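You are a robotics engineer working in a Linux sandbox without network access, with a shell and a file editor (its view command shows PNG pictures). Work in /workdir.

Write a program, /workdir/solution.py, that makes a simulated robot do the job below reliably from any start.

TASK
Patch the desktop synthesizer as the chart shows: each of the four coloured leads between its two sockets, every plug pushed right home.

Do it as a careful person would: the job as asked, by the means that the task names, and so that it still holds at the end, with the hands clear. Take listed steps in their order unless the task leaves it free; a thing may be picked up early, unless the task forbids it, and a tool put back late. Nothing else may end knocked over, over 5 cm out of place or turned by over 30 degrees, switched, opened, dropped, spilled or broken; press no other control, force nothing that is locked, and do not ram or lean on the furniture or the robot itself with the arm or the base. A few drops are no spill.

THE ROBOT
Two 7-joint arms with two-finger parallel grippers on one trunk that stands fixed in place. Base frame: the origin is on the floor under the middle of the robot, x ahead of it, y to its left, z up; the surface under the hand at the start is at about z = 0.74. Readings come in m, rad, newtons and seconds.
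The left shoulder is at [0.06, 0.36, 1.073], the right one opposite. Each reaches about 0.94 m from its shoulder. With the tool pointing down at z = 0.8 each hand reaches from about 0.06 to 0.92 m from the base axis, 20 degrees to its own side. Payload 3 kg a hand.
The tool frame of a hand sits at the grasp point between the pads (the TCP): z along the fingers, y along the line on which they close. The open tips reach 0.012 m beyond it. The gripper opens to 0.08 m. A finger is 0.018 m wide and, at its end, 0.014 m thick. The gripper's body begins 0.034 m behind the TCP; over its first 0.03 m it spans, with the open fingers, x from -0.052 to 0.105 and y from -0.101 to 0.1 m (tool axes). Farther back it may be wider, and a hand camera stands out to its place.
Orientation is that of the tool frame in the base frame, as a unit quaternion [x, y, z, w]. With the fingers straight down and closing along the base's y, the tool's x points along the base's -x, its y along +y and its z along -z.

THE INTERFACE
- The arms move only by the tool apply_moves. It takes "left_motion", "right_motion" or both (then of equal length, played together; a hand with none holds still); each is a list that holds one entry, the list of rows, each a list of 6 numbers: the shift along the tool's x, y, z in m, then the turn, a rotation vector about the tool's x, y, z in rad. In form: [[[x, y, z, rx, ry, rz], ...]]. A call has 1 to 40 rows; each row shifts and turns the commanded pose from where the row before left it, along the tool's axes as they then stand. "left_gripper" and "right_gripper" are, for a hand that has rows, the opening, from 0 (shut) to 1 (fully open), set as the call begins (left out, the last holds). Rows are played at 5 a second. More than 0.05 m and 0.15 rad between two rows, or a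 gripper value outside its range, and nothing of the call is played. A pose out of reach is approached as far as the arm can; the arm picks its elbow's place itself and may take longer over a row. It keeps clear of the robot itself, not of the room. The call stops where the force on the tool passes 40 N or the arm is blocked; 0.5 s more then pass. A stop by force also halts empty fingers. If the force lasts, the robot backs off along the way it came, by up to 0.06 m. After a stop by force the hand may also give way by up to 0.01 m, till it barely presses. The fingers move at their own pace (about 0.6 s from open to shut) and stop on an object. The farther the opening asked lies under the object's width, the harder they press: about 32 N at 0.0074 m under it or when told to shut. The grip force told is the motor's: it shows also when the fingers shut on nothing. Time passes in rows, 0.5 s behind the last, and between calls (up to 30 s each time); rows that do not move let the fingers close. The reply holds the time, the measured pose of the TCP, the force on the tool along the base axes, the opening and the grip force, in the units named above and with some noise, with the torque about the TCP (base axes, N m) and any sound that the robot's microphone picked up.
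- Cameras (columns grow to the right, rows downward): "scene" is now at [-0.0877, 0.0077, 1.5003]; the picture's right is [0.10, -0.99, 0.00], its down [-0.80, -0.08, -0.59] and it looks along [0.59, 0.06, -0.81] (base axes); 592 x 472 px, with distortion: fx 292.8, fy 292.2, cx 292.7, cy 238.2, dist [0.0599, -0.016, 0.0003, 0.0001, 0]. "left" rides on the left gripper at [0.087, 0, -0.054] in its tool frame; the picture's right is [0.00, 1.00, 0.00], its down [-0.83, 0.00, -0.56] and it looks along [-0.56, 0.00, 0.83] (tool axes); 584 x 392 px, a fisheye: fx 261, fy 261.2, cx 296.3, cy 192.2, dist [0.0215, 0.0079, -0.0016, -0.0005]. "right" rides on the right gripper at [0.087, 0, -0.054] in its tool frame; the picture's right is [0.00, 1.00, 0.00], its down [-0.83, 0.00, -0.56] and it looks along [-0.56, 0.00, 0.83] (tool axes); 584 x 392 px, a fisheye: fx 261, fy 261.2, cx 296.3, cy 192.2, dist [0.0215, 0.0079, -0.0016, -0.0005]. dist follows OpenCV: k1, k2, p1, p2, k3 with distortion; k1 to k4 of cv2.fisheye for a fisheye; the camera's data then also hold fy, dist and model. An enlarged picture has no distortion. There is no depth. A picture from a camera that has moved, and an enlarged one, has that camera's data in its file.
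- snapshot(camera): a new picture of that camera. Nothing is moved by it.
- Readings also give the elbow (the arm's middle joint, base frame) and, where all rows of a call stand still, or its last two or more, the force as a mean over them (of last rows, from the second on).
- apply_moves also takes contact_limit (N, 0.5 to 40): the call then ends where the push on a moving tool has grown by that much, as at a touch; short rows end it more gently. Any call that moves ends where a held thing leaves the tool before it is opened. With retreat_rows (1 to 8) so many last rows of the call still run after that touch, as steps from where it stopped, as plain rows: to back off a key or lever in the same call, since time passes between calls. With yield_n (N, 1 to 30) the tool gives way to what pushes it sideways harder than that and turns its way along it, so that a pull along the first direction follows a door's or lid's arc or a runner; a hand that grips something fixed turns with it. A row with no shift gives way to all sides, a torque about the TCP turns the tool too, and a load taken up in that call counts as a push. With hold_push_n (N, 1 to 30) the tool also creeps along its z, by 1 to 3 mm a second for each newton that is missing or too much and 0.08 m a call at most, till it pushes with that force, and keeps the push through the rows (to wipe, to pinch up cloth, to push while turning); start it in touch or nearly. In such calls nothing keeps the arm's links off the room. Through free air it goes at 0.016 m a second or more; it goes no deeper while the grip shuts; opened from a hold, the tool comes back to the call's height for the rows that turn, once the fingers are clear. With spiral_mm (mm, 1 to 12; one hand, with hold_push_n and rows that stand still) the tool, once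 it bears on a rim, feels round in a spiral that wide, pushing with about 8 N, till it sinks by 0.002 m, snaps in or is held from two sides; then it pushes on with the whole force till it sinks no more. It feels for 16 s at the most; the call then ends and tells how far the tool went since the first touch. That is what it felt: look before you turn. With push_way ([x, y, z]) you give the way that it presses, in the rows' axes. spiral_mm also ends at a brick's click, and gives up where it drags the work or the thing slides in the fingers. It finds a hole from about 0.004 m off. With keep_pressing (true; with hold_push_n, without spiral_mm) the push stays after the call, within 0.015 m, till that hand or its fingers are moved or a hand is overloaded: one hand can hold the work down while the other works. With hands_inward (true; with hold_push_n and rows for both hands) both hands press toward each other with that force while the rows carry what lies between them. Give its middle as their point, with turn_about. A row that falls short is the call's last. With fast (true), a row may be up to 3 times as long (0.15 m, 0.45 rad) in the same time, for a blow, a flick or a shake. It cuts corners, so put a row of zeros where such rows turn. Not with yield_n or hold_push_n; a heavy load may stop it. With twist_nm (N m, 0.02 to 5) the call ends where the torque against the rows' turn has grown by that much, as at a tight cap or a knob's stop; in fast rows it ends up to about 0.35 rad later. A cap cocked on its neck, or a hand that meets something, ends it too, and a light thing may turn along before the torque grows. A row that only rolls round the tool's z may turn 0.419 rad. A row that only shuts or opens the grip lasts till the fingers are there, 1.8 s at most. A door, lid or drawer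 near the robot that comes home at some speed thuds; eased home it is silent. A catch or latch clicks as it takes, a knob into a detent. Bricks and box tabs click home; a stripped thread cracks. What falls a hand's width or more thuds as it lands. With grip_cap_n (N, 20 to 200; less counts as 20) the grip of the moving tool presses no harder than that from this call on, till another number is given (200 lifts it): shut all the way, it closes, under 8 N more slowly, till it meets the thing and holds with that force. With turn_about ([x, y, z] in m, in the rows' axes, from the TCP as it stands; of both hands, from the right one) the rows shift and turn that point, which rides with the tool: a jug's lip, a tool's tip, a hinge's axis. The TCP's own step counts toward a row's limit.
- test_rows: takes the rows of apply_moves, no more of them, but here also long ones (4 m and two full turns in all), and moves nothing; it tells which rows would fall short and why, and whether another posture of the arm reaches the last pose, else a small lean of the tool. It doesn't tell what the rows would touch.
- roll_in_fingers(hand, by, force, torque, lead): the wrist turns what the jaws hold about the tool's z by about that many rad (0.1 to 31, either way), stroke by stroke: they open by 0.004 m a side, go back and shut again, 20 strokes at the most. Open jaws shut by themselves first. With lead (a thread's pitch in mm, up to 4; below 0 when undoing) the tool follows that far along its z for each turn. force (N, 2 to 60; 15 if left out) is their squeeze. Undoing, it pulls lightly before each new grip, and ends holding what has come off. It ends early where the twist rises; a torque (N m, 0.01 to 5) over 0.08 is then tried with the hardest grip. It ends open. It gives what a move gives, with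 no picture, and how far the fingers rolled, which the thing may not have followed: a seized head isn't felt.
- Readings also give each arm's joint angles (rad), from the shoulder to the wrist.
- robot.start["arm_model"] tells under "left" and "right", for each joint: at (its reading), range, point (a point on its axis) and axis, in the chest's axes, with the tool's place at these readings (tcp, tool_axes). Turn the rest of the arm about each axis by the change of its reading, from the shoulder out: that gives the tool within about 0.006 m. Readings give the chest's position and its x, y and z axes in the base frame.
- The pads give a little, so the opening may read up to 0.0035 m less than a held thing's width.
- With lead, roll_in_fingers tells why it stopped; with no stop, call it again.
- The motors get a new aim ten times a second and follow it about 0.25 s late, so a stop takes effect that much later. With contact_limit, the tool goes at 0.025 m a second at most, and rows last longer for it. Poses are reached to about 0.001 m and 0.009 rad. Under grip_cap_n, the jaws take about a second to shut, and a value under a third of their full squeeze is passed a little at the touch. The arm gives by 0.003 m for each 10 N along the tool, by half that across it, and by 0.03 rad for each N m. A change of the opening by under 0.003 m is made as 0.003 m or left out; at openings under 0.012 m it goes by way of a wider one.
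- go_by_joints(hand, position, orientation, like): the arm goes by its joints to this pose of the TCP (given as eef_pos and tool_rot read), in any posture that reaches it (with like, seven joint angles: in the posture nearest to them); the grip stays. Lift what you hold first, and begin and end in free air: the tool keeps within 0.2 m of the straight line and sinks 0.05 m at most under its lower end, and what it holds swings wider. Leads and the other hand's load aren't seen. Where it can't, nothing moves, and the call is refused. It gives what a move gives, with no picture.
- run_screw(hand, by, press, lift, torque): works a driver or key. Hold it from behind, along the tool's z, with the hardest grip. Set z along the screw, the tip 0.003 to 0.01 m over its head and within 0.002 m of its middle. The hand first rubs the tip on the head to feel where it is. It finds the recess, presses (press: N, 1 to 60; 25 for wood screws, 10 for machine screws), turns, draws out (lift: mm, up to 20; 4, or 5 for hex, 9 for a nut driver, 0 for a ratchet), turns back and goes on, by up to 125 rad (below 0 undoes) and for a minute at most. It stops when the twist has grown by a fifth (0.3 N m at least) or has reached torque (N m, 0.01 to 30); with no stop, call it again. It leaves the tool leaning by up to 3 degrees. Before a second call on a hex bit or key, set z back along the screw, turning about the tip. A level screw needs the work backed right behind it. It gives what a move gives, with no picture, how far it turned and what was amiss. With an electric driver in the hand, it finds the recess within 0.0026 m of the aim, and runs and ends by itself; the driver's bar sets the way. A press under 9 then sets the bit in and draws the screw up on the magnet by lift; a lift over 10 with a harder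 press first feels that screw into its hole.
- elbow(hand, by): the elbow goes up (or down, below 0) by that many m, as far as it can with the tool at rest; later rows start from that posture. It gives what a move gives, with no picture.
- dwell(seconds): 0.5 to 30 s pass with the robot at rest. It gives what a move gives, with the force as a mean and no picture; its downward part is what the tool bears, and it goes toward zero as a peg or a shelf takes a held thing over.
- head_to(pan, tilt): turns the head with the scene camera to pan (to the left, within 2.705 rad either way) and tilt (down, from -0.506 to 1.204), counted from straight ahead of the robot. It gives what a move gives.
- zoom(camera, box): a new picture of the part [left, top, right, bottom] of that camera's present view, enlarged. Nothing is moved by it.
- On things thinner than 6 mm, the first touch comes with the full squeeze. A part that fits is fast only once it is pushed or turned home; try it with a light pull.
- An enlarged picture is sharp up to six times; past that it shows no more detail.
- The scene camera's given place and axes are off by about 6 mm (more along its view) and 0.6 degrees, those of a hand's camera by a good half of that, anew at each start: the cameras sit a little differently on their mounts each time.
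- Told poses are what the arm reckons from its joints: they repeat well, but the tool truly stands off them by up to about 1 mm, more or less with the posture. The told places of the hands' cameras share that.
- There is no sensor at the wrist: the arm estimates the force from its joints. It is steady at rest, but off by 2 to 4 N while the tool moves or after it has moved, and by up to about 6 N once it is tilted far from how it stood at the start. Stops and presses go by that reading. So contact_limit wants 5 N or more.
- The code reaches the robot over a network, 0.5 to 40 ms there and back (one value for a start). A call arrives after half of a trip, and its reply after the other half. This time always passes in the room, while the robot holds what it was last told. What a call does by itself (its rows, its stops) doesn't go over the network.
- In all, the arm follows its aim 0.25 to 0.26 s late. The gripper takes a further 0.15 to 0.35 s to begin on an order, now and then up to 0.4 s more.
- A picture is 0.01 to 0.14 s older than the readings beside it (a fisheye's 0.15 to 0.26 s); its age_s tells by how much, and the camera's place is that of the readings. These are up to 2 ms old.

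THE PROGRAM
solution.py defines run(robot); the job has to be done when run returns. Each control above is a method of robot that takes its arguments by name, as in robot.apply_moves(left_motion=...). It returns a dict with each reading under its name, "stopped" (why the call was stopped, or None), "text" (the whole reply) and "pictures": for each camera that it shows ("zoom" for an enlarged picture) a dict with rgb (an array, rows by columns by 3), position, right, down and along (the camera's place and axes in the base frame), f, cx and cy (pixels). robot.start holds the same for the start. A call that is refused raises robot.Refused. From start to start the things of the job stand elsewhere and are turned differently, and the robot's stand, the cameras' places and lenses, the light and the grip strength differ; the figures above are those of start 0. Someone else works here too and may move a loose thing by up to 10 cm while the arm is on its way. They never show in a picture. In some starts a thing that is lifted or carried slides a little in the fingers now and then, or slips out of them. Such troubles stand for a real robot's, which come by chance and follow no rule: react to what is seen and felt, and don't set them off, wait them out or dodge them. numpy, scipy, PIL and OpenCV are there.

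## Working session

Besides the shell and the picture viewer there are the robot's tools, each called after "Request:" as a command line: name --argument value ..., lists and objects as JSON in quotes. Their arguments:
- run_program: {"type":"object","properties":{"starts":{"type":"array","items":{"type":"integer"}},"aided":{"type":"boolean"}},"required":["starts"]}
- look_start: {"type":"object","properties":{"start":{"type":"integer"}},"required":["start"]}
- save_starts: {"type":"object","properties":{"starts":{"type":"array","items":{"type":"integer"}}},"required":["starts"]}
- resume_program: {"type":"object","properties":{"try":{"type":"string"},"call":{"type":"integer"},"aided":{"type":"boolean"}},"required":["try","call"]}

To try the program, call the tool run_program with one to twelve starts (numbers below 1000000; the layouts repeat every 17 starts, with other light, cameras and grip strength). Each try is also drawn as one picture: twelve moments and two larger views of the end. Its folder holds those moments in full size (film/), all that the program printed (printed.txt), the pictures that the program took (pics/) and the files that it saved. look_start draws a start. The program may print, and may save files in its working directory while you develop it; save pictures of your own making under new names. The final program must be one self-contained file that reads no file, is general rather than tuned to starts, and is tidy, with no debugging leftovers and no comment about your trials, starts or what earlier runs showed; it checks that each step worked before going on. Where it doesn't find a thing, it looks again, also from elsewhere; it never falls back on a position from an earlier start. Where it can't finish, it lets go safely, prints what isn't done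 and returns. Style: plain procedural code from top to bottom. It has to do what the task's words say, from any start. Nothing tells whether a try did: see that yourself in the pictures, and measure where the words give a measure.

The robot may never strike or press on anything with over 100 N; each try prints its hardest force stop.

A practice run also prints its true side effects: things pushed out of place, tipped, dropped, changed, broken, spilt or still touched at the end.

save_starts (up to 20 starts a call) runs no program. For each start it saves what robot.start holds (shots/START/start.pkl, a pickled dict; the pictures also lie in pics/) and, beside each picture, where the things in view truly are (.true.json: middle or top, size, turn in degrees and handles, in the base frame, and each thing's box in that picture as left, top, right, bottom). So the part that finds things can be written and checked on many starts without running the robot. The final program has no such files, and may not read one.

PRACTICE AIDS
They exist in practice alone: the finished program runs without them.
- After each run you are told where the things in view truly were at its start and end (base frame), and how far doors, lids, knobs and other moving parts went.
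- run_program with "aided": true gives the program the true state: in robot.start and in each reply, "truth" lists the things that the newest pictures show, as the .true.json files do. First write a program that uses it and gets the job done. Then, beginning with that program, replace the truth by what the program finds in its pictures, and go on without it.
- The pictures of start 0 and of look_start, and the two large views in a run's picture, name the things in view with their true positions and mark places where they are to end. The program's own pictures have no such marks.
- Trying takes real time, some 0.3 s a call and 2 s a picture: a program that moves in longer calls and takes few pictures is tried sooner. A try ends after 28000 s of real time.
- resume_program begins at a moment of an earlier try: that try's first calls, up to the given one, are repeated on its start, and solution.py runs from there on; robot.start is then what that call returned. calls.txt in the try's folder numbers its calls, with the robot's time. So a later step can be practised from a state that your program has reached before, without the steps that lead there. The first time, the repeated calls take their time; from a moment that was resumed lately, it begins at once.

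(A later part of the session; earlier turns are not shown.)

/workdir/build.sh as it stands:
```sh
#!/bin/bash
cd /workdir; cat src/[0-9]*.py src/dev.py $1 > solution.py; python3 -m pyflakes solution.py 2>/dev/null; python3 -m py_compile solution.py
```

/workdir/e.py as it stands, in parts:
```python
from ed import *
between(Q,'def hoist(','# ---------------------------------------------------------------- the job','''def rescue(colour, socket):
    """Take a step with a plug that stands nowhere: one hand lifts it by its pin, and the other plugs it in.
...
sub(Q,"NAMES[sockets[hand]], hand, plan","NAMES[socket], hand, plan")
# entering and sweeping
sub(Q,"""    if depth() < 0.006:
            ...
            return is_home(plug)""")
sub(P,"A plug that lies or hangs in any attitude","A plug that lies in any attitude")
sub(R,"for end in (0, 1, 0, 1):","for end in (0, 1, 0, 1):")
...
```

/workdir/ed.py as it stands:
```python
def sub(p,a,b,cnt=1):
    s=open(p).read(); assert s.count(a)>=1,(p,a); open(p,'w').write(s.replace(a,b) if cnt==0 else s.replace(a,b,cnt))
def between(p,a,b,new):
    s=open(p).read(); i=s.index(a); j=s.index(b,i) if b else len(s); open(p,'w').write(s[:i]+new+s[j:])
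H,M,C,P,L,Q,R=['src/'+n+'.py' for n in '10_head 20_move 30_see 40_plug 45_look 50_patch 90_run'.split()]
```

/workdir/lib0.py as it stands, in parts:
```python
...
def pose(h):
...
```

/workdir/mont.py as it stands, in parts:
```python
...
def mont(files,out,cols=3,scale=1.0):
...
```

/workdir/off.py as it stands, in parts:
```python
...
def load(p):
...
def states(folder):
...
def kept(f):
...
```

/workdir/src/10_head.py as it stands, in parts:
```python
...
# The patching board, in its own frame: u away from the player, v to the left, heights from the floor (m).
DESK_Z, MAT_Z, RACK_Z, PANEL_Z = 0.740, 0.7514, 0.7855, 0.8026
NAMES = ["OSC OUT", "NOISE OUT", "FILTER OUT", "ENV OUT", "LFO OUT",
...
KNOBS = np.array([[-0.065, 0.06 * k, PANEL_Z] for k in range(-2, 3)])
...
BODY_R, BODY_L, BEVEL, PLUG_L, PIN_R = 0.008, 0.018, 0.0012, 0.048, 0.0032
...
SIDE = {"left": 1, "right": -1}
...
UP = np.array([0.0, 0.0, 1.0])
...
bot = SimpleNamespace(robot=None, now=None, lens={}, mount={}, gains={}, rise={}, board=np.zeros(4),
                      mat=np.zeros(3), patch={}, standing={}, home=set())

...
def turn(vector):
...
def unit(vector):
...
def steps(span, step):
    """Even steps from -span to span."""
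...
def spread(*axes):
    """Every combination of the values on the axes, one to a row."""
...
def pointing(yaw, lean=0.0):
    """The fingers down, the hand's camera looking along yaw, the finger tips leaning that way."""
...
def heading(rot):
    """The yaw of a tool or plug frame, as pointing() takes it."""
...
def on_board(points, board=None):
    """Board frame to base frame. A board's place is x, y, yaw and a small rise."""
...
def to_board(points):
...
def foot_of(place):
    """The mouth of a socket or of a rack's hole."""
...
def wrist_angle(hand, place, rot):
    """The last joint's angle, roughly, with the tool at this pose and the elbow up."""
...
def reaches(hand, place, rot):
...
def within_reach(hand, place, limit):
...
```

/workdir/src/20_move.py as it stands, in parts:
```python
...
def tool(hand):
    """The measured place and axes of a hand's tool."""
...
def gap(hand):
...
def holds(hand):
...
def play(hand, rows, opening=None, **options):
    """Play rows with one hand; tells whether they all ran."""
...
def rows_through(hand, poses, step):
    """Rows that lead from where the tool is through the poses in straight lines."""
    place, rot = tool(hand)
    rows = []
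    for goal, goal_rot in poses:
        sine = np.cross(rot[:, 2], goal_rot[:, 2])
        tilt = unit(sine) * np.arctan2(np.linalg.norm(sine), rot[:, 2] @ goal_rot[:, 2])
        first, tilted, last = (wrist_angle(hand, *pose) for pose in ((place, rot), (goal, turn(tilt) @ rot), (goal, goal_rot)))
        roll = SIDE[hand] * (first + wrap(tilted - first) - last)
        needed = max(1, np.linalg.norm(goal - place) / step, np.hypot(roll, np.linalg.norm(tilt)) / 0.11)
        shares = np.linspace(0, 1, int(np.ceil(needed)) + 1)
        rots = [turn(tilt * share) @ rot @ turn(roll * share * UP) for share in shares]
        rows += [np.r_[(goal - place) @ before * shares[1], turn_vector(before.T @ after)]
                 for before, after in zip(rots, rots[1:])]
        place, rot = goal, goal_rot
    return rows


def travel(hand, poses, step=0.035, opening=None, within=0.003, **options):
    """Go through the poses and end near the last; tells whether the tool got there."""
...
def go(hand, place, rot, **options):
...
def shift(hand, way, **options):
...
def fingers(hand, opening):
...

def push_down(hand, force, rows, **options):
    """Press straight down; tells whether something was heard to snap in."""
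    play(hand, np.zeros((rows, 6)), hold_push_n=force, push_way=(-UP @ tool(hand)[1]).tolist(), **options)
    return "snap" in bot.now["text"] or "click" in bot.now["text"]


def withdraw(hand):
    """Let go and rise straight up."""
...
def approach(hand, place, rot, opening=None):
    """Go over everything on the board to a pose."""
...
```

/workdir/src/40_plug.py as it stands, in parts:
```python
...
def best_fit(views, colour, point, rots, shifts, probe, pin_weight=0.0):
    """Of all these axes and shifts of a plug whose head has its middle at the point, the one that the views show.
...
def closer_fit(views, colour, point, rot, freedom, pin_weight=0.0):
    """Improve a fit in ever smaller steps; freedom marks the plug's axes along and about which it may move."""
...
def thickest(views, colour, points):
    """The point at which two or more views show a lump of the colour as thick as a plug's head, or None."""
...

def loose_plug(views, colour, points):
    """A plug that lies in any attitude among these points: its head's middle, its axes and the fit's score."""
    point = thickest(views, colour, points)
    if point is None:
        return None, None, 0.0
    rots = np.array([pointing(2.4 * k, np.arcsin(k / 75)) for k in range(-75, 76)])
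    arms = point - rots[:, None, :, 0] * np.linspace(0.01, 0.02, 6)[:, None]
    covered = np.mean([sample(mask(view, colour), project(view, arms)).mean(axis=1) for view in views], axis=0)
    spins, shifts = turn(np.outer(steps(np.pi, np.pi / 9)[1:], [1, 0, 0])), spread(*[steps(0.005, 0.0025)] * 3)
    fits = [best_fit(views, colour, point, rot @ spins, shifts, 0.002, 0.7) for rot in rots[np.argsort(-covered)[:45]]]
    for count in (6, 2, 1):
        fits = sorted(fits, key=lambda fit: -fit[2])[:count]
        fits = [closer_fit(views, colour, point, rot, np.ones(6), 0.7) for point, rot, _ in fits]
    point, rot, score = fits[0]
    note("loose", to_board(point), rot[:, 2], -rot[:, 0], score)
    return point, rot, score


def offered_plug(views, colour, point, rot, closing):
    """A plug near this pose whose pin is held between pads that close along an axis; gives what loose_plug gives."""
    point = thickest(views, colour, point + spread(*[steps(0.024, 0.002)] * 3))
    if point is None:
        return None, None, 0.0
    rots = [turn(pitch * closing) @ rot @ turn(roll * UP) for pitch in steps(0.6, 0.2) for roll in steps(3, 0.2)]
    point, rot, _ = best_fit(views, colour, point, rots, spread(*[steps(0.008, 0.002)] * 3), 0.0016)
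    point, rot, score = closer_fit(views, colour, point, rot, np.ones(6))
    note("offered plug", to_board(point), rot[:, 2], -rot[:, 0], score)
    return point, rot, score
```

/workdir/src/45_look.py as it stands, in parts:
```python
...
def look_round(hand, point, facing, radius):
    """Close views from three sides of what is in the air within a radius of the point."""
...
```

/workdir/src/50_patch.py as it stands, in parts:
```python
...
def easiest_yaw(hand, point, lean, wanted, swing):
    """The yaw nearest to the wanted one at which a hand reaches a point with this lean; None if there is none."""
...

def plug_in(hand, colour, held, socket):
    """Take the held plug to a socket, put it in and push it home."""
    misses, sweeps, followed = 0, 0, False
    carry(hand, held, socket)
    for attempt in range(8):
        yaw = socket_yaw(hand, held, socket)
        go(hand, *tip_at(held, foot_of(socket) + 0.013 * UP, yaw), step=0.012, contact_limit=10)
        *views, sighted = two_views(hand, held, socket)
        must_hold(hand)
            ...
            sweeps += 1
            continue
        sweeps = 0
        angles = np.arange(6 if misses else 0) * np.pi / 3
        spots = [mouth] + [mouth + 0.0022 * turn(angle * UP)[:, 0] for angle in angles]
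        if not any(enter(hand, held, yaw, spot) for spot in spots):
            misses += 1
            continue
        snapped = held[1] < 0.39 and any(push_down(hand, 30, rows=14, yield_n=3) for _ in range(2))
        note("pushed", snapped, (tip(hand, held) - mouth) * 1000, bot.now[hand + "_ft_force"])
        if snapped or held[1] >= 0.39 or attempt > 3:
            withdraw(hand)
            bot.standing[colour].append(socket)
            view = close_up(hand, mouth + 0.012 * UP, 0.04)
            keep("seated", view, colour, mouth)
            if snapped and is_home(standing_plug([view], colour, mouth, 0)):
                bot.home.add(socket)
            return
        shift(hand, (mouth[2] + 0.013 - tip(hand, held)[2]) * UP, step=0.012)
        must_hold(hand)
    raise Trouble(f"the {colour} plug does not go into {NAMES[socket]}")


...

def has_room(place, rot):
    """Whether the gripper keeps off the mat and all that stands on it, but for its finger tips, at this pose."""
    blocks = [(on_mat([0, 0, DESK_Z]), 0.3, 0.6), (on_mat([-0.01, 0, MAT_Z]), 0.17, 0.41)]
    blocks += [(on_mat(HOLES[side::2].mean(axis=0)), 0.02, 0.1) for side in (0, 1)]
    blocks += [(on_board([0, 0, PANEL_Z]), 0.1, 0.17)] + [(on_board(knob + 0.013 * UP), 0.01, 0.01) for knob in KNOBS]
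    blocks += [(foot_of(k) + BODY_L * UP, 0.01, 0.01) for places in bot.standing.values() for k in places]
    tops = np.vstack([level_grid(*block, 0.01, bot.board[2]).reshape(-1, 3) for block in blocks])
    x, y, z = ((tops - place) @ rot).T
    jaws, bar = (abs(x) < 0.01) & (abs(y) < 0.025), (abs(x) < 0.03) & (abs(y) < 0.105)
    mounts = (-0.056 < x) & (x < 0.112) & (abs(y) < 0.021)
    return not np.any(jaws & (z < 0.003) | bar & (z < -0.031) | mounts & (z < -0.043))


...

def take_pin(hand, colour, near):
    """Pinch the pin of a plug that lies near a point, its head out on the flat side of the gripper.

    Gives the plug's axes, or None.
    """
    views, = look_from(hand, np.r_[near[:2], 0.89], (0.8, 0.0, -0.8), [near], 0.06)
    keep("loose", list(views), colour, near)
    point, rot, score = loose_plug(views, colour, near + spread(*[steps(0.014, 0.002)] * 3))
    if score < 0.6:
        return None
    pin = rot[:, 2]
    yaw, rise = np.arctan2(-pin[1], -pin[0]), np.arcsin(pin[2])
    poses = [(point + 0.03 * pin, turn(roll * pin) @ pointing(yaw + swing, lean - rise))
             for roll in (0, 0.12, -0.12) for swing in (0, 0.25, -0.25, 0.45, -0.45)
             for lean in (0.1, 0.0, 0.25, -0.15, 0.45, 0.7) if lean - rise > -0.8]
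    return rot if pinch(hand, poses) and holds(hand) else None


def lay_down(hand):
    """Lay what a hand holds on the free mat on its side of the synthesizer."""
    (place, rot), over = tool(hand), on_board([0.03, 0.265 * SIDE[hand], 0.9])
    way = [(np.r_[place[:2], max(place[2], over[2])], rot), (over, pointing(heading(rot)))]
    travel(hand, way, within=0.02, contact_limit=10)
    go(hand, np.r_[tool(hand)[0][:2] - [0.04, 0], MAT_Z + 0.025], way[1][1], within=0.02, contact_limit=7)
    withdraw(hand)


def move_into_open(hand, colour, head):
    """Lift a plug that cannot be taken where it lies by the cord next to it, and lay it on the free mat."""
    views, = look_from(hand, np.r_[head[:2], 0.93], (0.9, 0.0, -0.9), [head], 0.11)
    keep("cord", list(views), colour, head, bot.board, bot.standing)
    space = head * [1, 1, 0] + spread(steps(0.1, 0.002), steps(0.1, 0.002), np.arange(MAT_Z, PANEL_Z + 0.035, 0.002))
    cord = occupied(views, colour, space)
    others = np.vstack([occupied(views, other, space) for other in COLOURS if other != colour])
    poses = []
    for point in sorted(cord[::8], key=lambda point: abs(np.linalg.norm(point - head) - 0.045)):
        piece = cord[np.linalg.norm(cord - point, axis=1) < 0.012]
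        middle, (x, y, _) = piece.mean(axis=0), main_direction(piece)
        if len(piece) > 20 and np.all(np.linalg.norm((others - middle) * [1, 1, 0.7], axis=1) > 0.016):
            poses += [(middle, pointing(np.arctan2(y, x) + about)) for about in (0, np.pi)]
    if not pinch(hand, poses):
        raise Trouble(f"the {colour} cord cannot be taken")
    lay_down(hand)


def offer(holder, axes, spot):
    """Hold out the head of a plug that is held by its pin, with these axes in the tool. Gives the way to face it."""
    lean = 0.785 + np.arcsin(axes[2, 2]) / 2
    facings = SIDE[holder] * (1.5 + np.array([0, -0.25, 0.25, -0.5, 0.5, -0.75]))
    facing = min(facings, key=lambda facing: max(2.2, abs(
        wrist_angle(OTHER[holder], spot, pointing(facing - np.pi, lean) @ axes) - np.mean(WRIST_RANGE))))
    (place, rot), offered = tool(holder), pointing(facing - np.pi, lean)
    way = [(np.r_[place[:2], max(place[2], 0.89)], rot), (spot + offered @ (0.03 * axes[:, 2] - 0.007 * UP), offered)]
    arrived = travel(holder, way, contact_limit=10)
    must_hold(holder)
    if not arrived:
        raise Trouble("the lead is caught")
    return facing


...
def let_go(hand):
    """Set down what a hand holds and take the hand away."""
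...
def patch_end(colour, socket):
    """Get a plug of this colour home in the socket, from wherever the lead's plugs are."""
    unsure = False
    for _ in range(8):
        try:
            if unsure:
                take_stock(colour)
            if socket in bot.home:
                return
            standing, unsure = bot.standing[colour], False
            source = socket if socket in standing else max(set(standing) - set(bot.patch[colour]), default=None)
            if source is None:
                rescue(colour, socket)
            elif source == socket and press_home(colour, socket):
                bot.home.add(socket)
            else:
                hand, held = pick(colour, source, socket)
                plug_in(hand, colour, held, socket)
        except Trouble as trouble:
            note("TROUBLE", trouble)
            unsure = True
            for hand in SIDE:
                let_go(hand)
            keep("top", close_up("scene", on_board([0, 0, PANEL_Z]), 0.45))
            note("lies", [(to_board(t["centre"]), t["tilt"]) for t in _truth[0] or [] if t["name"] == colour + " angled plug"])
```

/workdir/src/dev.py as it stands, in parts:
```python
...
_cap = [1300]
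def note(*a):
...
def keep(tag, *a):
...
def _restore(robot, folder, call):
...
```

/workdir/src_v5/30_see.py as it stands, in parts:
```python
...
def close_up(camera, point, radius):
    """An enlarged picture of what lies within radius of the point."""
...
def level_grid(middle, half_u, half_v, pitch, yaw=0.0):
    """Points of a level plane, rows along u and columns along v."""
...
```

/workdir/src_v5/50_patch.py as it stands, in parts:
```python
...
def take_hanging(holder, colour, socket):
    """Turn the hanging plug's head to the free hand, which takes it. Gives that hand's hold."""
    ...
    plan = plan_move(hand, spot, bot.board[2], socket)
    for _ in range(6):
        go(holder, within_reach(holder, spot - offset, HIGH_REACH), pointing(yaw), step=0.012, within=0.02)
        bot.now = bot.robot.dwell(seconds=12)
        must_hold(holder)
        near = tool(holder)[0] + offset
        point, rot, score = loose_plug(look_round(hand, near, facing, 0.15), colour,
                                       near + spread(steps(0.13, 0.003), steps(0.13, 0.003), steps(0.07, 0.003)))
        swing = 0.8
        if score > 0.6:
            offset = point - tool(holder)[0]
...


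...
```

```bash
cd /workdir; rm -rf src_v6_simple; cp -r src src_v6_simple; for s in 25 31 59; do echo "== $s"; grep -E "TROUBLE|cord|pushed False|looked over|pinch |offered|loose" runs/037_start$s/log.txt | cut -c1-118 | head -34; done
```

```text
== 25
[98] TROUBLE the plug slipped out of the right hand
[159] loose [-0.125 -0.303  0.795] [-0.032  0.975 -0.219] [ 0.981 -0.011 -0.194] 1.246
[162] pinch [-0.126 -0.274  0.795] -1.538 [ 0.002 -0.071 -0.997] [-0.114  0.478 -2.562]
[174] offered plug [-0.131 -0.129  0.928] [ 0.171 -0.547 -0.819] [-0.981 -0.172 -0.09 ] 0.82
[251] cord [-0.234  2.959  0.   ] [-0.011  1.     0.   ] 109
[262] cord [-0.339  7.137  0.   ] [ 0.031  1.    -0.   ] 62
[277] pushed False [  0.968  -0.375 -32.816] [-0.6, 1.4, 30.2]
[287] cord [0.084 7.884 0.   ] [ 0.048  0.999 -0.   ] 125
[298] cord [0.164 7.282 0.   ] [ 0.146  0.989 -0.   ] 55
[315] pushed False [ -0.04    0.954 -26.975] [-0.2, -0.4, 29.0]
[392] loose [-0.084 -0.181  0.76 ] [-0.786 -0.618 -0.026] [ 0.598 -0.748 -0.289] 1.063
[403] pinch [-0.052 -0.206  0.8  ] -0.119 [ 0.  0. -1.] [-0.239 -0.394 -0.408]
[437] loose [-0.05  -0.27   0.762] [-0.005 -0.978 -0.208] [ 0.985  0.031 -0.171] 1.594
[448] pinch [ 0.006 -0.253  0.775] -1.533 [ 0.  0. -1.] [-0.194 -0.148  0.251]
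[482] loose [-0.05  -0.27   0.762] [-0.005 -0.978 -0.208] [ 0.978  0.039 -0.205] 1.57
[493] pinch [ 0.004 -0.255  0.775] 1.362 [ 0.  0. -1.] [-0.234 -0.344 -0.884]
[527] loose [-0.05  -0.27   0.761] [-0.013 -0.979 -0.204] [ 0.981  0.028 -0.194] 1.528
[538] pinch [ 0.007 -0.254  0.77 ] 1.415 [ 0.  0. -1.] [0.385 0.468 0.099]
[572] loose [-0.05  -0.27   0.762] [-0.012 -0.979 -0.205] [ 0.981  0.028 -0.194] 1.5
[583] pinch [ 0.006 -0.254  0.773] 1.394 [ 0.  0. -1.] [ 0.112  0.376 -0.058]
[617] loose [-0.05  -0.269  0.762] [-0.017 -0.985 -0.171] [ 0.981  0.016 -0.191] 1.479
[628] pinch [ 0.005 -0.259  0.767] 0.903 [ 0.  0. -1.] [-0.047  0.555  0.917]
[662] loose [-0.018 -0.301  0.761] [ 0.705 -0.663 -0.25 ] [ 0.657  0.744 -0.121] 1.392
[665] pinch [ 0.005 -0.323  0.76 ] 2.387 [-0.252  0.237 -0.938] [-0.328  0.072 -5.285]
[668] TROUBLE the plug slipped out of the right hand
[729] loose [-0.014 -0.292  0.761] [ 0.709 -0.651 -0.273] [ 0.651  0.752 -0.101] 1.388
[732] pinch [ 0.009 -0.313  0.759] 2.399 [-0.271  0.249 -0.93 ] [-0.204  0.609 -6.999]
[744] offered plug [-0.132 -0.039  0.924] [ 0.092 -0.862 -0.499] [ 0.987  0.145 -0.069] 0.845
[761] cord [-3.626  8.694  0.   ] [ 0.071  0.997 -0.   ] 103
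[772] cord [-4.824  3.412  0.   ] [-0.188  0.982  0.   ] 102
[787] pushed False [  1.952  -0.428 -31.061] [-4.9, 1.3, 29.6]
[797] cord [-6.025  6.425  0.   ] [-0.113  0.994  0.   ] 60
[808] cord [-4.038  7.385  0.   ] [-0.084  0.997  0.   ] 91
[823] pushed False [  1.708   0.488 -28.463] [-3.8, 0.1, 30.6]
== 31
[225] loose [-0.065 -0.183  0.762] [-0.892 -0.086  0.443] [0.421 0.199 0.885] 1.129
[237] pinch [-0.038 -0.174  0.812] -0.003 [ 0.  0. -1.] [ 0.253 -0.3   -5.174]
[271] loose [-0.029 -0.242  0.759] [-0.99  -0.139  0.014] [-0.139  0.99  -0.032] 1.364
[273] pinch [-0.059 -0.247  0.767] 0.138 [ 0.068  0.13  -0.989] [0.706 0.085 0.221]
[285] offered plug [-0.157 -0.047  0.928] [ 0.476 -0.741 -0.475] [0.873 0.465 0.148] 0.385
[295] offered plug [-0.144 -0.047  0.925] [ 0.352 -0.571 -0.741] [0.901 0.422 0.103] 0.326
[305] offered plug [-0.144 -0.044  0.925] [ 0.363 -0.485 -0.795] [0.905 0.386 0.178] 0.305
[305] TROUBLE the yellow plug cannot be handed over
[371] loose [-0.026 -0.235  0.763] [ 0.568 -0.822  0.049] [-0.813 -0.569 -0.126] 1.192
[373] pinch [-0.008 -0.261  0.771] 2.175 [-0.114  0.165 -0.98 ] [ 0.132 -0.077 -0.604]
[385] offered plug [-0.131 -0.039  0.927] [ 0.684 -0.582 -0.44 ] [-0.703 -0.687 -0.185] 0.754
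[391] TROUBLE the left hand did not get where it was sent
[407] offered plug [-0.133 -0.038  0.926] [ 0.707 -0.572 -0.416] [-0.681 -0.709 -0.182] 0.818
[413] TROUBLE the left hand did not get where it was sent
[430] offered plug [-0.129 -0.042  0.926] [ 0.688 -0.61  -0.395] [-0.707 -0.687 -0.171] 0.853
[442] TROUBLE the plug did not get to CUTOFF IN
[513] loose [-0.04  -0.064  0.813] [-0.698 -0.663 -0.27 ] [ 0.506 -0.189 -0.842] 0.963
[516] pinch [-0.062 -0.087  0.811] 1.21 [ 0.129  0.341 -0.931] [-0.539  0.229 -6.018]
[531] pinch [-0.054 -0.025  0.812] -0.771 [ 0.  0. -1.] [ -0.096   0.73  -15.022]
[532] TROUBLE the yellow cord cannot be taken
[593] loose [-0.044 -0.058  0.812] [-0.662 -0.731 -0.166] [-0.722  0.681 -0.122] 1.098
[596] pinch [-0.066 -0.083  0.813] 1.268 [ 0.246  0.485 -0.839] [-1.071  0.702 -8.025]
[609] pinch [-0.036 -0.095  0.815] 1.504 [ 0.  0. -1.] [ 0.061  0.246 -0.272]
[643] loose [-0.002 -0.222  0.763] [-0.697 -0.69  -0.197] [ 0.303 -0.034 -0.952] 1.32
[646] pinch [-0.024 -0.244  0.764] 1.23 [ 0.066  0.186 -0.98 ] [ 0.593 -0.305 -5.163]
[659] pinch [-0.01  -0.211  0.811] 0.269 [ 0.  0. -1.] [-0.202 -0.325 -0.   ]
[694] loose [-0.002 -0.22   0.763] [-0.674 -0.703 -0.228] [-0.624  0.706 -0.333] 1.479
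[697] pinch [-0.023 -0.243  0.763] 1.257 [ 0.07   0.217 -0.974] [ 0.479  0.396 -5.914]
[710] pinch [-0.    -0.21   0.808] 0.163 [ 0.  0. -1.] [-1.071  0.361 -0.941]
[744] loose [ 0.003 -0.221  0.763] [-0.782 -0.552 -0.29 ] [-0.42   0.81  -0.409] 1.332
[747] pinch [-0.021 -0.239  0.761] 1.103 [-0.001  0.219 -0.976] [ 0.154 -0.418 -6.183]
[779] TROUBLE the yellow plug cannot be handed over
[833] TROUBLE no green plug stands where one was seen
[894] loose [ 0.061 -0.339  0.759] [-0.08   0.995  0.064] [-0.977 -0.091  0.191] 1.198
== 59
[235] loose [-0.075 -0.184  0.762] [-0.727 -0.073  0.683] [0.658 0.209 0.723] 1.207
[247] pinch [-0.033 -0.175  0.807] 0.04 [ 0.  0. -1.] [ 0.381 -0.17  -9.804]
[248] TROUBLE the yellow cord cannot be taken
[308] loose [-0.075 -0.184  0.763] [-0.741 -0.06   0.668] [0.646 0.208 0.735] 1.17
[320] pinch [-0.034 -0.175  0.806] 0.051 [ 0.  0. -1.] [ -0.031   0.536 -10.757]
[321] TROUBLE the yellow cord cannot be taken
[381] loose [-0.075 -0.184  0.762] [-0.714 -0.069  0.696] [0.672 0.211 0.71 ] 1.187
[393] pinch [-0.036 -0.175  0.806] 0.066 [ 0.  0. -1.] [  0.122   0.069 -11.208]
[394] TROUBLE the yellow cord cannot be taken
[454] loose [-0.075 -0.184  0.762] [-0.715 -0.07   0.696] [0.671 0.211 0.711] 1.172
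[466] pinch [-0.037 -0.175  0.807] 0.092 [ 0.  0. -1.] [ -0.328   0.184 -10.785]
[467] TROUBLE the yellow cord cannot be taken
[527] loose [-0.075 -0.184  0.763] [-0.727 -0.073  0.683] [0.658 0.209 0.723] 1.22
[539] pinch [-0.036 -0.175  0.807] 0.067 [ 0.  0. -1.] [ -0.448   0.394 -11.018]
[540] TROUBLE the yellow cord cannot be taken
[600] loose [-0.075 -0.184  0.763] [-0.715 -0.07   0.696] [0.671 0.211 0.711] 1.153
[612] pinch [-0.036 -0.175  0.806] 0.071 [ 0.  0. -1.] [  0.298   0.122 -11.336]
[613] TROUBLE the yellow cord cannot be taken
[673] loose [-0.075 -0.184  0.762] [-0.715 -0.07   0.696] [0.671 0.211 0.711] 1.143
[685] pinch [-0.037 -0.175  0.806] 0.077 [ 0.  0. -1.] [  0.07    0.253 -11.079]
[686] TROUBLE the yellow cord cannot be taken
[746] loose [-0.075 -0.184  0.762] [-0.715 -0.07   0.696] [0.671 0.211 0.711] 1.229
[758] pinch [-0.039 -0.175  0.806] 0.1 [ 0.  0. -1.] [ -0.52   -0.226 -11.205]
[759] TROUBLE the yellow cord cannot be taken
[846] loose [-0.072 -0.184  0.763] [-0.727 -0.073  0.683] [0.658 0.209 0.723] 1.196
[858] pinch [-0.033 -0.175  0.807] 0.074 [ 0.  0. -1.] [ -0.171   0.229 -10.64 ]
[859] TROUBLE the yellow cord cannot be taken
[919] loose [-0.075 -0.184  0.763] [-0.727 -0.073  0.683] [0.662 0.192 0.725] 1.164
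[931] pinch [-0.036 -0.175  0.806] 0.102 [ 0.  0. -1.] [ -0.136   0.218 -11.551]
[932] TROUBLE the yellow cord cannot be taken
[992] loose [-0.075 -0.184  0.763] [-0.727 -0.073  0.683] [0.658 0.209 0.723] 1.15
[1004] pinch [-0.037 -0.175  0.806] 0.094 [ 0.  0. -1.] [ -0.033   0.614 -11.491]
[1005] TROUBLE the yellow cord cannot be taken
[1065] loose [-0.074 -0.184  0.763] [-0.727 -0.073  0.683] [0.658 0.209 0.723] 1.192
```

```bash
cd /workdir; python3 - <<'EOF'
import pickle,glob,cv2,numpy as np
from mont import mont
ims=[]
def add(f,idx=None):
    a,_=pickle.load(open(f,'rb')); vs=[]
    for x in a:
        for y in (x if isinstance(x,list) else [x]):
            if isinstance(y,dict) and 'rgb' in y: vs.append(y)
    for v in (vs if idx is None else [vs[i] for i in idx]):
        im=v['rgb'][...,::-1].copy(); cv2.putText(im,f.split('start')[1][:-4],(4,30),0,1.1,(0,255,255),2); ims.append(im)
for k in ('251','298','761','808'): add(f'runs/037_start25/k{k}_side.pkl')
add('runs/037_start31/k285_hanging.pkl'); add('runs/037_start31/k385_hanging.pkl',[2])
mont(ims,'m.png',6,0.42)
EOF
sed -n '386,391p;431,442p' runs/037_start31/trace.txt | cut -c1-75,125-290
```

```text
386 left n=17 {'left_gripper': 0.35} -> t=654.8 [0.5169, -0.0425, 0.9895] F83 q=[0.808, 0.269, -0.086, 2.475, 0.0, -0.569, -1.356]  
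387 left n=4 {'left_gripper': 0.35} -> t=655.6 [0.5178, -0.0442, 0.9895] F= q=[0.812, 0.274, -0.091, 2.47, -0.003, -0.572, -1.377]  
388 left n=4 {'left_gripper': 0.35} -> t=656.3 [0.5185, -0.0448, 0.989] F=[3 q=[0.829, 0.278, -0.099, 2.466, 0.016, -0.574, -1.407]  
389 left n=6 {'left_gripper': 0.35} -> t=657.2 [0.5234, -0.0485, 0.9871] F=3 q=[0.824, 0.293, -0.103, 2.445, -0.002, -0.565, -1.419]  
390 left n=4 {'left_gripper': 0.35} -> t=657.9 [0.5267, -0.052, 0.9857] F=[q=[0.833, 0.311, -0.108, 2.428, 0.005, -0.574, -1.44]  
391 left n=4 {'left_gripper': 0.35} -> t=658.7 [0.5296, -0.0541, 0.9833] F=3 q=[0.841, 0.323, -0.117, 2.416, 0.01, -0.569, -1.461]  
431 left n=40 {'left_gripper': 0.35} -> t=713.6 [0.5273, -0.0514, 0.969] F=6 q=[-0.682, 1.012, 1.379, 2.262, -2.698, 0.641, -0.168]  
432 left n=2 {'left_gripper': 0.35} -> t=714.5 [0.529, -0.0536, 0.9654] F=[=[-0.696, 1.131, 1.393, 2.267, -2.735, 0.691, -0.026]  
433 left n=4 {'left_gripper': 0.35} -> t=715.9 [0.5701, -0.0899, 0.9411] F=q=[-0.532, 1.201, 1.3, 2.061, -2.772, 0.646, -0.052]  
434 left n=4 {'contact_limit': 10} -> t=717.6 [0.5915, -0.1077, 0.9304] F=[ q=[-0.454, 1.236, 1.267, 1.953, -2.773, 0.628, -0.066]  
435 left n=4 {'left_gripper': 0.0} -> t=719.3 [0.5915, -0.1076, 0.9303] F=[[-0.452, 1.234, 1.265, 1.953, -2.77, 0.628, -0.066]  
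436 right n=4 {'right_gripper': 0.27499999999999997} -> t=721.0 [0.6198, -0.24] gap=0.0218 q=[-0.452, 0.728, 0.822, 1.709, 0.061, 1.237, -2.108]  
437 right n=2 {} -> t=722.0 [0.6634, -0.1737, 0.9204] F=[2.6, 0.6, -1.1] T=768, 1.517, 0.012, 1.351, -2.142]  
438 right n=24 {} -> t=727.3 [0.6195, -0.4801, 1.0315] F=[0.2, 1.3, 0.0] T=.279, 2.037, -0.042, 0.995, -0.178]  
439 left n=40 {} -> t=733.3 [0.6899, -0.1263, 0.8997] F=[1.2, -1.9, -0.6] T 1.351, 1.37, -1.567, 1.021, -3.648]  
440 left n=2 {} -> t=734.3 [0.6704, -0.1549, 0.9015] F=[0.6, 1.0, -0.3] T=[1.339, 1.354, -1.564, 1.025, -3.602]  
441 left n=14 {} -> t=735.1 [0.6714, -0.1534, 0.9006] F=[-0.7, -0.5, -0.2] 6, 1.335, 1.353, -1.559, 1.028, -3.641]  
442 left n=13 {} -> t=735.8 [0.6717, -0.1531, 0.9007] F=[-0.2, -0.6, 0.3] T 1.335, 1.353, -1.559, 1.028, -3.641]  
```

View /workdir/m.png

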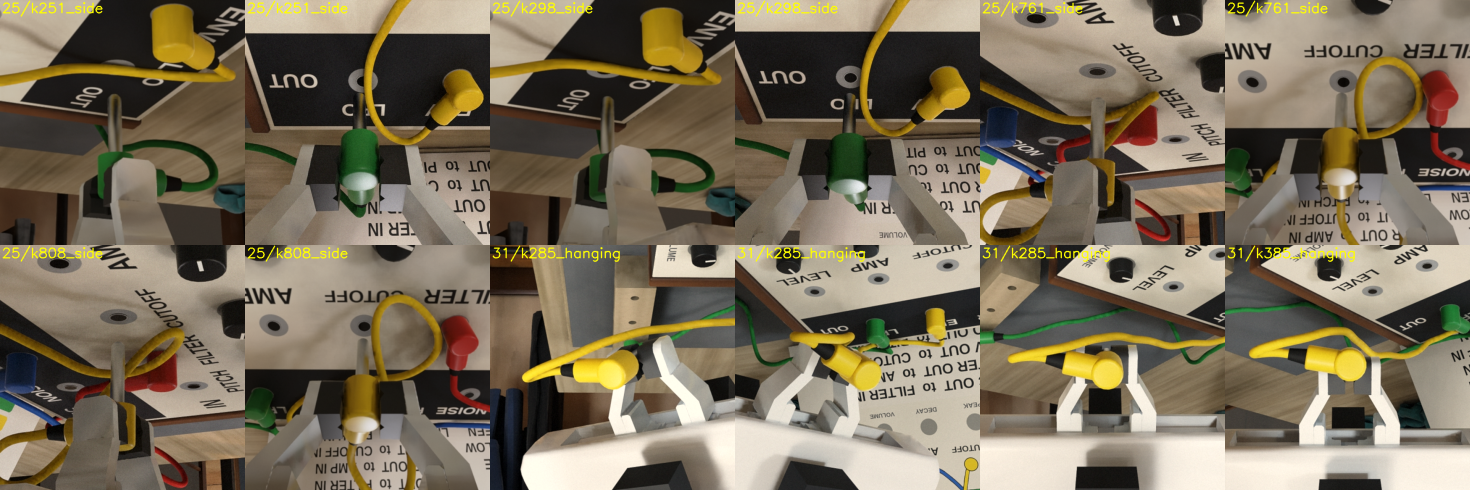

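```bash
cd /workdir; cp e.py e6.py; cp src/dev.py /tmp/dev.py; rm -rf src; cp -r src_v5 src; cp /tmp/dev.py src/dev.py; python3 - <<'EOF'
s=open('e6.py').read()
s="from ed import *\n"+s[s.index("# entering and sweeping"):s.index('sub(P,"A plug that lies or hangs')]
exec(s)
# hanging plugs hang with the side arm up
sub(P,'''def loose_plug(views, colour, points):
    """A plug that lies or hangs in any attitude among these points: its head's middle, its axes and the fit's score."""''','''def loose_plug(views, colour, points, hanging=False):
    """A plug that lies, or hangs by its cord, among these points: its head's middle, its axes and the fit's score."""''')
sub(P,"for k in range(-75, 76)])","for k in range(30 if hanging else -75, 76)])")
sub(Q,"""        point, rot, score = loose_plug(look_round(hand, near, facing, 0.15), colour,
                                       near + spread(steps(0.13, 0.003), steps(0.13, 0.003), steps(0.07, 0.003)))
""","""        space = near + spread(steps(0.13, 0.003), steps(0.13, 0.003), steps(0.07, 0.003))
        point, rot, score = loose_plug(look_round(hand, near, facing, 0.15), colour, space, hanging=True)
""")
sub(Q,"lean = 0.785 + np.arcsin(axes[2, 2]) / 2","lean = min(0.85 - np.arcsin(axes[2, 2]) / 2, 1.15)")
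EOF
./build.sh; cat > t.py <<'EOF'
from off import *
S.note=lambda *a:None
print(-pointing(0,0.5)[:,0])
st=states('runs/036_start26')
for k in (227,239,251,265,277,291):
    (views,near),_=kept(f'runs/036_start26/k{k}_hanging.pkl'); vars(bot).update(st[k])
    p,r,s=loose_plug(views,'yellow',near+spread(steps(0.13,0.003),steps(0.13,0.003),steps(0.07,0.003)),True); print(k,to_board(p),r[:,2],-r[:,0],round(s,2))
st=states('runs/037_start31')
for k in (285,295,305,385):
    (views,near),_=kept(f'runs/037_start31/k{k}_hanging.pkl'); vars(bot).update(st[k])
    p,r,s=loose_plug(views,'yellow',near+spread(*[steps(0.04,0.002)]*3)); print(k,to_board(p),r[:,2],-r[:,0],round(s,2))
EOF
python3 t.py; grep -E "thickest" runs/037_start31/log.txt | grep -E "^\[(285|295|305)"; rm -f log.txt
```

```text
[ 0.878 -0.     0.479]
227 [-0.158 -0.214  0.944] [-0.99  -0.125  0.066] [0.046 0.154 0.987] 0.93
239 [-0.203 -0.207  0.962] [-0.472 -0.743  0.474] [0.164 0.454 0.876] 0.66
251 [-0.197 -0.208  0.949] [0.034 0.987 0.157] [-0.181 -0.149  0.972] 0.83
265 [-0.198 -0.202  0.946] [-0.199  0.968  0.151] [-0.126 -0.178  0.976] 0.92
277 [-0.194 -0.21   0.958] [-0.289 -0.856  0.429] [0.143 0.404 0.903] 0.79
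291 [-0.2   -0.206  0.96 ] [ 0.274 -0.946  0.173] [-0.044  0.168  0.985] 0.81
285 [-0.145 -0.044  0.924] [ 0.859 -0.028 -0.511] [0.388 0.687 0.614] 0.84
295 [-0.155 -0.033  0.933] [-0.074 -0.911 -0.405] [ 0.996 -0.089  0.02 ] 0.76
305 [-0.146 -0.044  0.924] [ 0.854 -0.031 -0.52 ] [0.411 0.654 0.635] 0.82
385 [-0.129 -0.046  0.923] [-0.129 -0.871 -0.474] [-0.975  0.025  0.219] 0.85
[285] thickest yellow [-0.144 -0.039  0.93 ] [0.806 0.854 0.884]
[295] thickest yellow [-0.144 -0.037  0.932] [0.795 0.864 0.892]
[305] thickest yellow [-0.144 -0.039  0.93 ] [0.807 0.864 0.892]
```

```bash
cd /workdir; cat > e.py <<'EOF'
from ed import *
between(P,"    point = thickest(views, colour, point + spread(*[steps(0.024","    note(\"offered plug\"",'''    lump = thickest(views, colour, point + spread(*[steps(0.024, 0.002)] * 3))
    if lump is None:
        return None, None, 0.0
    rots = [turn(pitch * closing) @ rot @ turn(roll * UP) for pitch in steps(0.6, 0.2) for roll in steps(3, 0.2)]
    fits = [best_fit(views, colour, guess, rots, spread(*[steps(0.008, 0.002)] * 3), 0.0016) for guess in (point, lump)]
    point, rot, score = closer_fit(views, colour, *max(fits, key=lambda fit: fit[2])[:2], np.ones(6))
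''')
# room for the jaws
sub(Q,'''def has_room(place, rot):
    """Whether the gripper keeps off the mat and all that stands on it, but for its finger tips, at this pose."""
''','''def obstacles():
    """Points on the tops of the desk, the mat and all that stands on it."""
''')
between(Q,"    blocks += [(on_board([0, 0, PANEL_Z])","def take_pin(",'''    blocks += [(on_board([0, 0, PANEL_Z]), 0.1, 0.16)]
    blocks += [(on_board([0, 0.167 * side, CHEEK_Z]), 0.1, 0.005) for side in (1, -1)]
    blocks += [(on_board(knob + 0.013 * UP), 0.01, 0.01) for knob in KNOBS]
    blocks += [(foot_of(k) + BODY_L * UP, 0.01, 0.01) for places in bot.standing.values() for k in places]
    return np.vstack([level_grid(*block, 0.005, bot.board[2]).reshape(-1, 3) for block in blocks])


def has_room(tops, place, rot, depth):
    """Whether the gripper keeps off these points at this pose, with none less than depth beyond its grasp point."""
    x, y, z = ((tops - place) @ rot).T
    jaws, bar = (abs(x) < 0.01) & (abs(y) < 0.023), (abs(x) < 0.03) & (abs(y) < 0.105)
    mounts = (-0.056 < x) & (x < 0.112) & (abs(y) < 0.021)
    return not np.any(jaws & (z < depth) | bar & (z < -0.031) | mounts & (z < -0.043))


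def pinch(hand, poses):
    """Shut the finger tips on a thin thing and lift it, at the first of these targets and attitudes that has room.

    Tells whether the fingers got there.
    """
    tops, poses = obstacles(), [(target - 0.007 * rot[:, 2], rot) for target, rot in poses]
    roomy = (pose for depth in (0.009, 0.005) for pose in poses if reaches(hand, *pose) and has_room(tops, *pose, depth))
    place, rot = next(roomy, (None, None))
    if place is None:
        return False
    with suppress(Trouble):
        approach(hand, place - 0.035 * rot[:, 2], rot, 0.02)
        if not go(hand, place, rot, step=0.004, contact_limit=7):
            shift(hand, 0.0005 * UP)
    note("pinch", to_board(place), heading(rot), rot[:, 2], (tool(hand)[0] - place) @ rot * 1000)
    if np.linalg.norm(tool(hand)[0] - place) > 0.009:
        withdraw(hand)
        return False
    fingers(hand, 0.0)
    shift(hand, 0.04 * UP, step=0.015)
    note("pinched", gap(hand))
    return True


''')
sub(H,"DESK_Z, MAT_Z, RACK_Z, PANEL_Z = 0.740, 0.7514, 0.7855, 0.8026","DESK_Z, MAT_Z, RACK_Z, PANEL_Z, CHEEK_Z = 0.740, 0.7514, 0.7855, 0.8026, 0.8055")
between(Q,"    poses = [(point + 0.03 * pin","    return rot if pinch",'''    leans = [lean for lean in (0.0, -0.12, 0.12, -0.3, 0.3, -0.5, 0.5, -0.75) if -0.25 < lean + rise < 0.75]
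    poses = [(point + 0.028 * pin, turn(roll * pin) @ pointing(yaw + swing, lean))
             for roll in (0, 0.12, -0.12) for swing in (0, 0.25, -0.25, 0.45, -0.45) for lean in leans]
''')
sub(Q,"(0.03 * axes[:, 2] - 0.007 * UP)","(0.028 * axes[:, 2] - 0.007 * UP)")
between(Q,"def lay_down(","def move_into_open",'''def lay_down(hand):
    """Lay what a hand holds on the free mat on its side of the synthesizer, a little differently each time."""
    (place, rot), over = tool(hand), on_board([bot.dice.uniform(0.01, 0.06), 0.265 * SIDE[hand], 0.9])
    yaw = easiest_yaw(hand, over, 0.0, heading(rot) + bot.dice.uniform(-1.2, 1.2), np.pi) or 0.0
    way = [(np.r_[place[:2], max(place[2], over[2])], rot), (over, pointing(yaw))]
    travel(hand, way, within=0.02, contact_limit=10)
    go(hand, np.r_[tool(hand)[0][:2] - [0.04, 0], MAT_Z + 0.025], pointing(yaw), within=0.02, contact_limit=7)
    withdraw(hand)


''')
sub(Q,"""    poses = []
    for point in sorted(cord[::8], key=lambda point: abs(np.linalg.norm(point - head) - 0.045)):""","""    poses, away = [], bot.dice.uniform(0.04, 0.07)
    for point in sorted(cord[::8], key=lambda point: abs(np.linalg.norm(point - head) - away)):""")
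sub(H,"home=set())","home=set(), dice=np.random.default_rng(0))")
sub(Q,"    for _ in range(6):\n        try:\n            if unsure","    for _ in range(8):\n        try:\n            if unsure")
EOF
python3 e.py; ./build.sh; cat > t.py <<'EOF'
from off import *
import time
S.note=lambda *a:None
st=states('runs/037_start31')
for k,pin in ((285,[0.48,-0.74,-0.47]),(385,[0.68,-0.58,-0.44])):
    (views,near),_=kept(f'runs/037_start31/k{k}_hanging.pkl'); vars(bot).update(st[k])
    pin=unit(np.array(pin)); c=unit(np.cross(UP,pin)); rot=np.column_stack([c,np.cross(pin,c),pin]); t=time.time()
    p,r,s=offered_plug(views,'yellow',near,rot,c); print(k,to_board(p),r[:,2],-r[:,0],round(s,2),time.time()-t)
st=states('runs/037_start25'); vars(bot).update(st[437]); tops=obstacles(); print(len(tops))
point=on_board([-0.05,-0.27,0.762]); pin=np.array([-0.005,-0.978,-0.208]); yaw=np.arctan2(-pin[1],-pin[0])
for sw in (0,0.25,-0.25,0.45,-0.45):
    rot=pointing(yaw+sw,0); pl=point+0.028*pin-0.007*rot[:,2]; print(sw,reaches('right',pl,rot),wrist_angle('right',pl,rot),has_room(tops,pl,rot,0.009),has_room(tops,pl,rot,0.005))
EOF
python3 t.py; rm -f log.txt
```

```text
285 [-0.13 -0.04  0.93] [ 0.426 -0.669 -0.609] [-0.891 -0.427 -0.153] 0.65 5.465351581573486
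385 [-0.131 -0.039  0.927] [ 0.661 -0.613 -0.432] [-0.726 -0.668 -0.163] 0.77 5.6097283363342285
44495
0 True -1.4046267490976088 False False
0.25 True -1.6546267490976088 False False
-0.25 True -1.1546267490976088 False False
0.45 True -1.854626749097609 False False
-0.45 True -0.9546267490976087 False False
```

```bash
cd /workdir; cat > e.py <<'EOF'
from ed import *
sub(Q,"(place, rot), over = tool(hand), on_board([bot.dice.uniform(0.01, 0.06), 0.265 * SIDE[hand], 0.9])","""place, rot = tool(hand)
    over = within_reach(hand, on_board([bot.dice.uniform(0.04, 0.09), 0.265 * SIDE[hand], 0.9]), 0.78)""")
sub(Q,"def plug_in(",'''def push_home(hand, held):
    """Push the held plug down; if it doesn't snap in, twist it to and fro, to work off a cord under its rim."""
    if push_down(hand, 30, rows=14, yield_n=3):
        return True
    up = UP @ tool(hand)[1]
    rows = np.outer(np.repeat([0.0, 0.1, -0.1, 0.1, 0.0], [4, 5, 10, 5, 4]), np.r_[0, 0, 0, up])
    play(hand, rows, hold_push_n=30, push_way=(-up).tolist(), turn_about=held[0].tolist())
    note("twisted", snapped(), bot.now["stopped"], bot.now[hand + "_ft_force"])
    return snapped()


def plug_in(''')
sub(M,'''    return "snap" in bot.now["text"] or "click" in bot.now["text"]
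''','''    return snapped()
''')
sub(M,"def push_down(",'''def snapped():
    return "snap" in bot.now["text"] or "click" in bot.now["text"]


def push_down(''')
sub(Q,"snapped = held[1] < 0.39 and any(push_down(hand, 30, rows=14, yield_n=3) for _ in range(2))","heard = held[1] < 0.39 and push_home(hand, held)")
sub(Q,'note("pushed", snapped,','note("pushed", heard,')
sub(Q,"if snapped or held[1]","if heard or held[1]")
sub(Q,"if snapped and is_home","if heard and is_home")
EOF
python3 e.py; cat > x.py <<'EOF'

def _run(robot):
    _restore(robot, "037_start25", 772)
    _cap[0] = 260
    a, _ = _pickle.load(open("/workdir/runs/037_start25/k772_side.pkl", "rb"))
    hand = "left" if holds("left") else "right"
    note(hand, a[2], bot.standing, bot.home)
    plug_in(hand, "yellow", a[2], 7)
    for hand in SIDE:
        let_go(hand)
    patch_end("yellow", 7)
    keep("top", close_up("scene", on_board([0, 0, PANEL_Z]), 0.25))
EOF
./build.sh x.py; sed -n '772p' runs/037_start25/calls.txt; awk '!/fit_board|match_panel|thickest/' runs/037_start25/log.txt | awk -F'[][]' '$2>=787' | grep -E "pushed|standing yellow|TROUBLE" | awk '$NF+0>0.3 || !/standing/' | cut -c1-90 | head -16
```

```text
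772 1299.9 s zoom
[787] pushed False [  1.952  -0.428 -31.061] [-4.9, 1.3, 29.6]
[823] pushed False [  1.708   0.488 -28.463] [-3.8, 0.1, 30.6]
[858] pushed True [  1.364   0.228 -32.898] [-2.4, 1.2, 29.8]
[886] pushed True [  0.274  -0.173 -36.59 ] [-2.1, 1.0, 0.8]
[896] standing yellow [-0.407 -1.373  2.25 ] -0.192 0.741
[907] standing yellow [-0.547 -1.08   2.25 ] -0.157 0.777
[918] standing yellow [-0.107 -1.496  2.25 ] -0.174 0.75
[924] standing yellow [-0.351 -1.44   2.5  ] -0.157 0.744
[931] TROUBLE the yellow plug sits fast in CUTOFF IN
[956] standing yellow [0.12  2.323 0.25 ] -0.559 0.829
[963] standing yellow [-0.262 -0.088  2.   ] -0.157 0.751
[969] standing yellow [-0.381  0.344  3.25 ] -0.174 0.735
[980] standing yellow [-0.417  0.114  2.75 ] -0.157 0.74
[991] standing yellow [0.052 0.298 2.   ] -0.174 0.746
[997] standing yellow [0.26  0.012 2.   ] -0.174 0.742
[1004] TROUBLE the yellow plug sits fast in CUTOFF IN
```

Request:
resume_program --try "037_start25" --call 772 --aided true

```text
start 25: the program crashed; ended at 1681 s after 260 calls; force stops 1, the hardest at 41 N; side effects: none; picture: runs/038_start25/film.png
truly, at the start (base frame, m): red angled lead middle [0.734, 0.288, 0.766]; red angled plug middle [0.622, 0.31, 0.779], turned -89.0 degrees; red angled plug middle [0.623, 0.262, 0.779], turned -89.0 degrees; blue angled lead middle [0.732, 0.384, 0.766]; blue angled plug middle [0.62, 0.406, 0.779], turned -89.0 degrees; blue angled plug middle [0.621, 0.358, 0.779], turned -89.0 degrees; yellow angled lead middle [0.741, -0.215, 0.76]; yellow angled plug middle [0.638, -0.171, 0.759], turned 94.0 degrees; yellow angled plug middle [0.633, -0.236, 0.779], turned -89.0 degrees; green angled lead middle [0.745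, -0.306, 0.766]; green angled plug middle [0.634, -0.284, 0.779], turned -89.0 degrees; green angled plug middle [0.635, -0.332, 0.779], turned -89.0 degrees; desktop synthesizer middle [0.726, 0.039, 0.782], turned -89.0 degrees; patching board middle [0.716, 0.039, 0.762], turned -89.0 degrees
truly, at the end (base frame, m): red angled lead middle [0.784, 0.187, 0.817]; red angled plug middle [0.788, 0.164, 0.797], turned -85.0 degrees; red angled plug middle [0.715, 0.084, 0.797], turned -84.0 degrees; blue angled lead middle [0.761, 0.208, 0.795]; blue angled plug middle [0.784, 0.055, 0.797], turned -81.0 degrees; blue angled plug middle [0.619, 0.348, 0.779], turned -140.0 degrees; yellow angled lead middle [0.74, 0.023, 0.812]; yellow angled plug middle [0.713, 0.025, 0.799], turned -105.0 degrees; yellow angled plug middle [0.78, -0.008, 0.797], turned -124.0 degrees; green angled lead middle [0.757, -0.167, 0.786]; green angled plug middle [0.627, -0.273, 0.779], turned -23.0 degrees; green angled plug middle [0.78, -0.056, 0.797], turned -87.0 degrees; desktop synthesizer middle [0.714, 0.041, 0.782], turned -92.0 degrees; patching board middle [0.717, 0.038, 0.762], turned -89.0 degrees; patch chart middle [1.019, 0.093, 0.872], turned -87.0 degrees
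Traceback (most recent call last):
  File "solution.py", line 1410, in run
    _run(_Rec(robot))
    ~~~~^^^^^^^^^^^^^
  File "solution.py", line 1444, in _run
    patch_end("yellow", 7)
    ~~~~~~~~~^^^^^^^^^^^^^
  File "solution.py", line 1313, in patch_end
    elif socket in standing and press_home(colour, socket):
                                ~~~~~~~~~~^^^^^^^^^^^^^^^^
  File "solution.py", line 1050, in press_home
    push_down(hand, 30, rows=16)
    ~~~~~~~~~^^^^^^^^^^^^^^^^^^^
  File "solution.py", line 226, in push_down
    play(hand, np.zeros((rows, 6)), hold_push_n=force, push_way=(-UP @ tool(hand)[1]).tolist(), **options)
    ~~~~^^^^^^^^^^^^^^^^^^^^^^^^^^^^^^^^^^^^^^^^^^^^^^^^^^^^^^^^^^^^^^^^^^^^^^^^^^^^^^^^^^^^^^^^^^^^^^^^^^
  File "solution.py", line 163, in play
    bot.now = bot.robot.apply_moves(**options)
              ~~~~~~~~~~~~~~~~~~~~~^^^^^^^^^^^
  File "solution.py", line 1394, in call
    if _count[0] > _cap[0]: raise SystemError("call cap")
                            ^^^^^^^^^^^^^^^^^^^^^^^^^^^^^
SystemError: call cap
```

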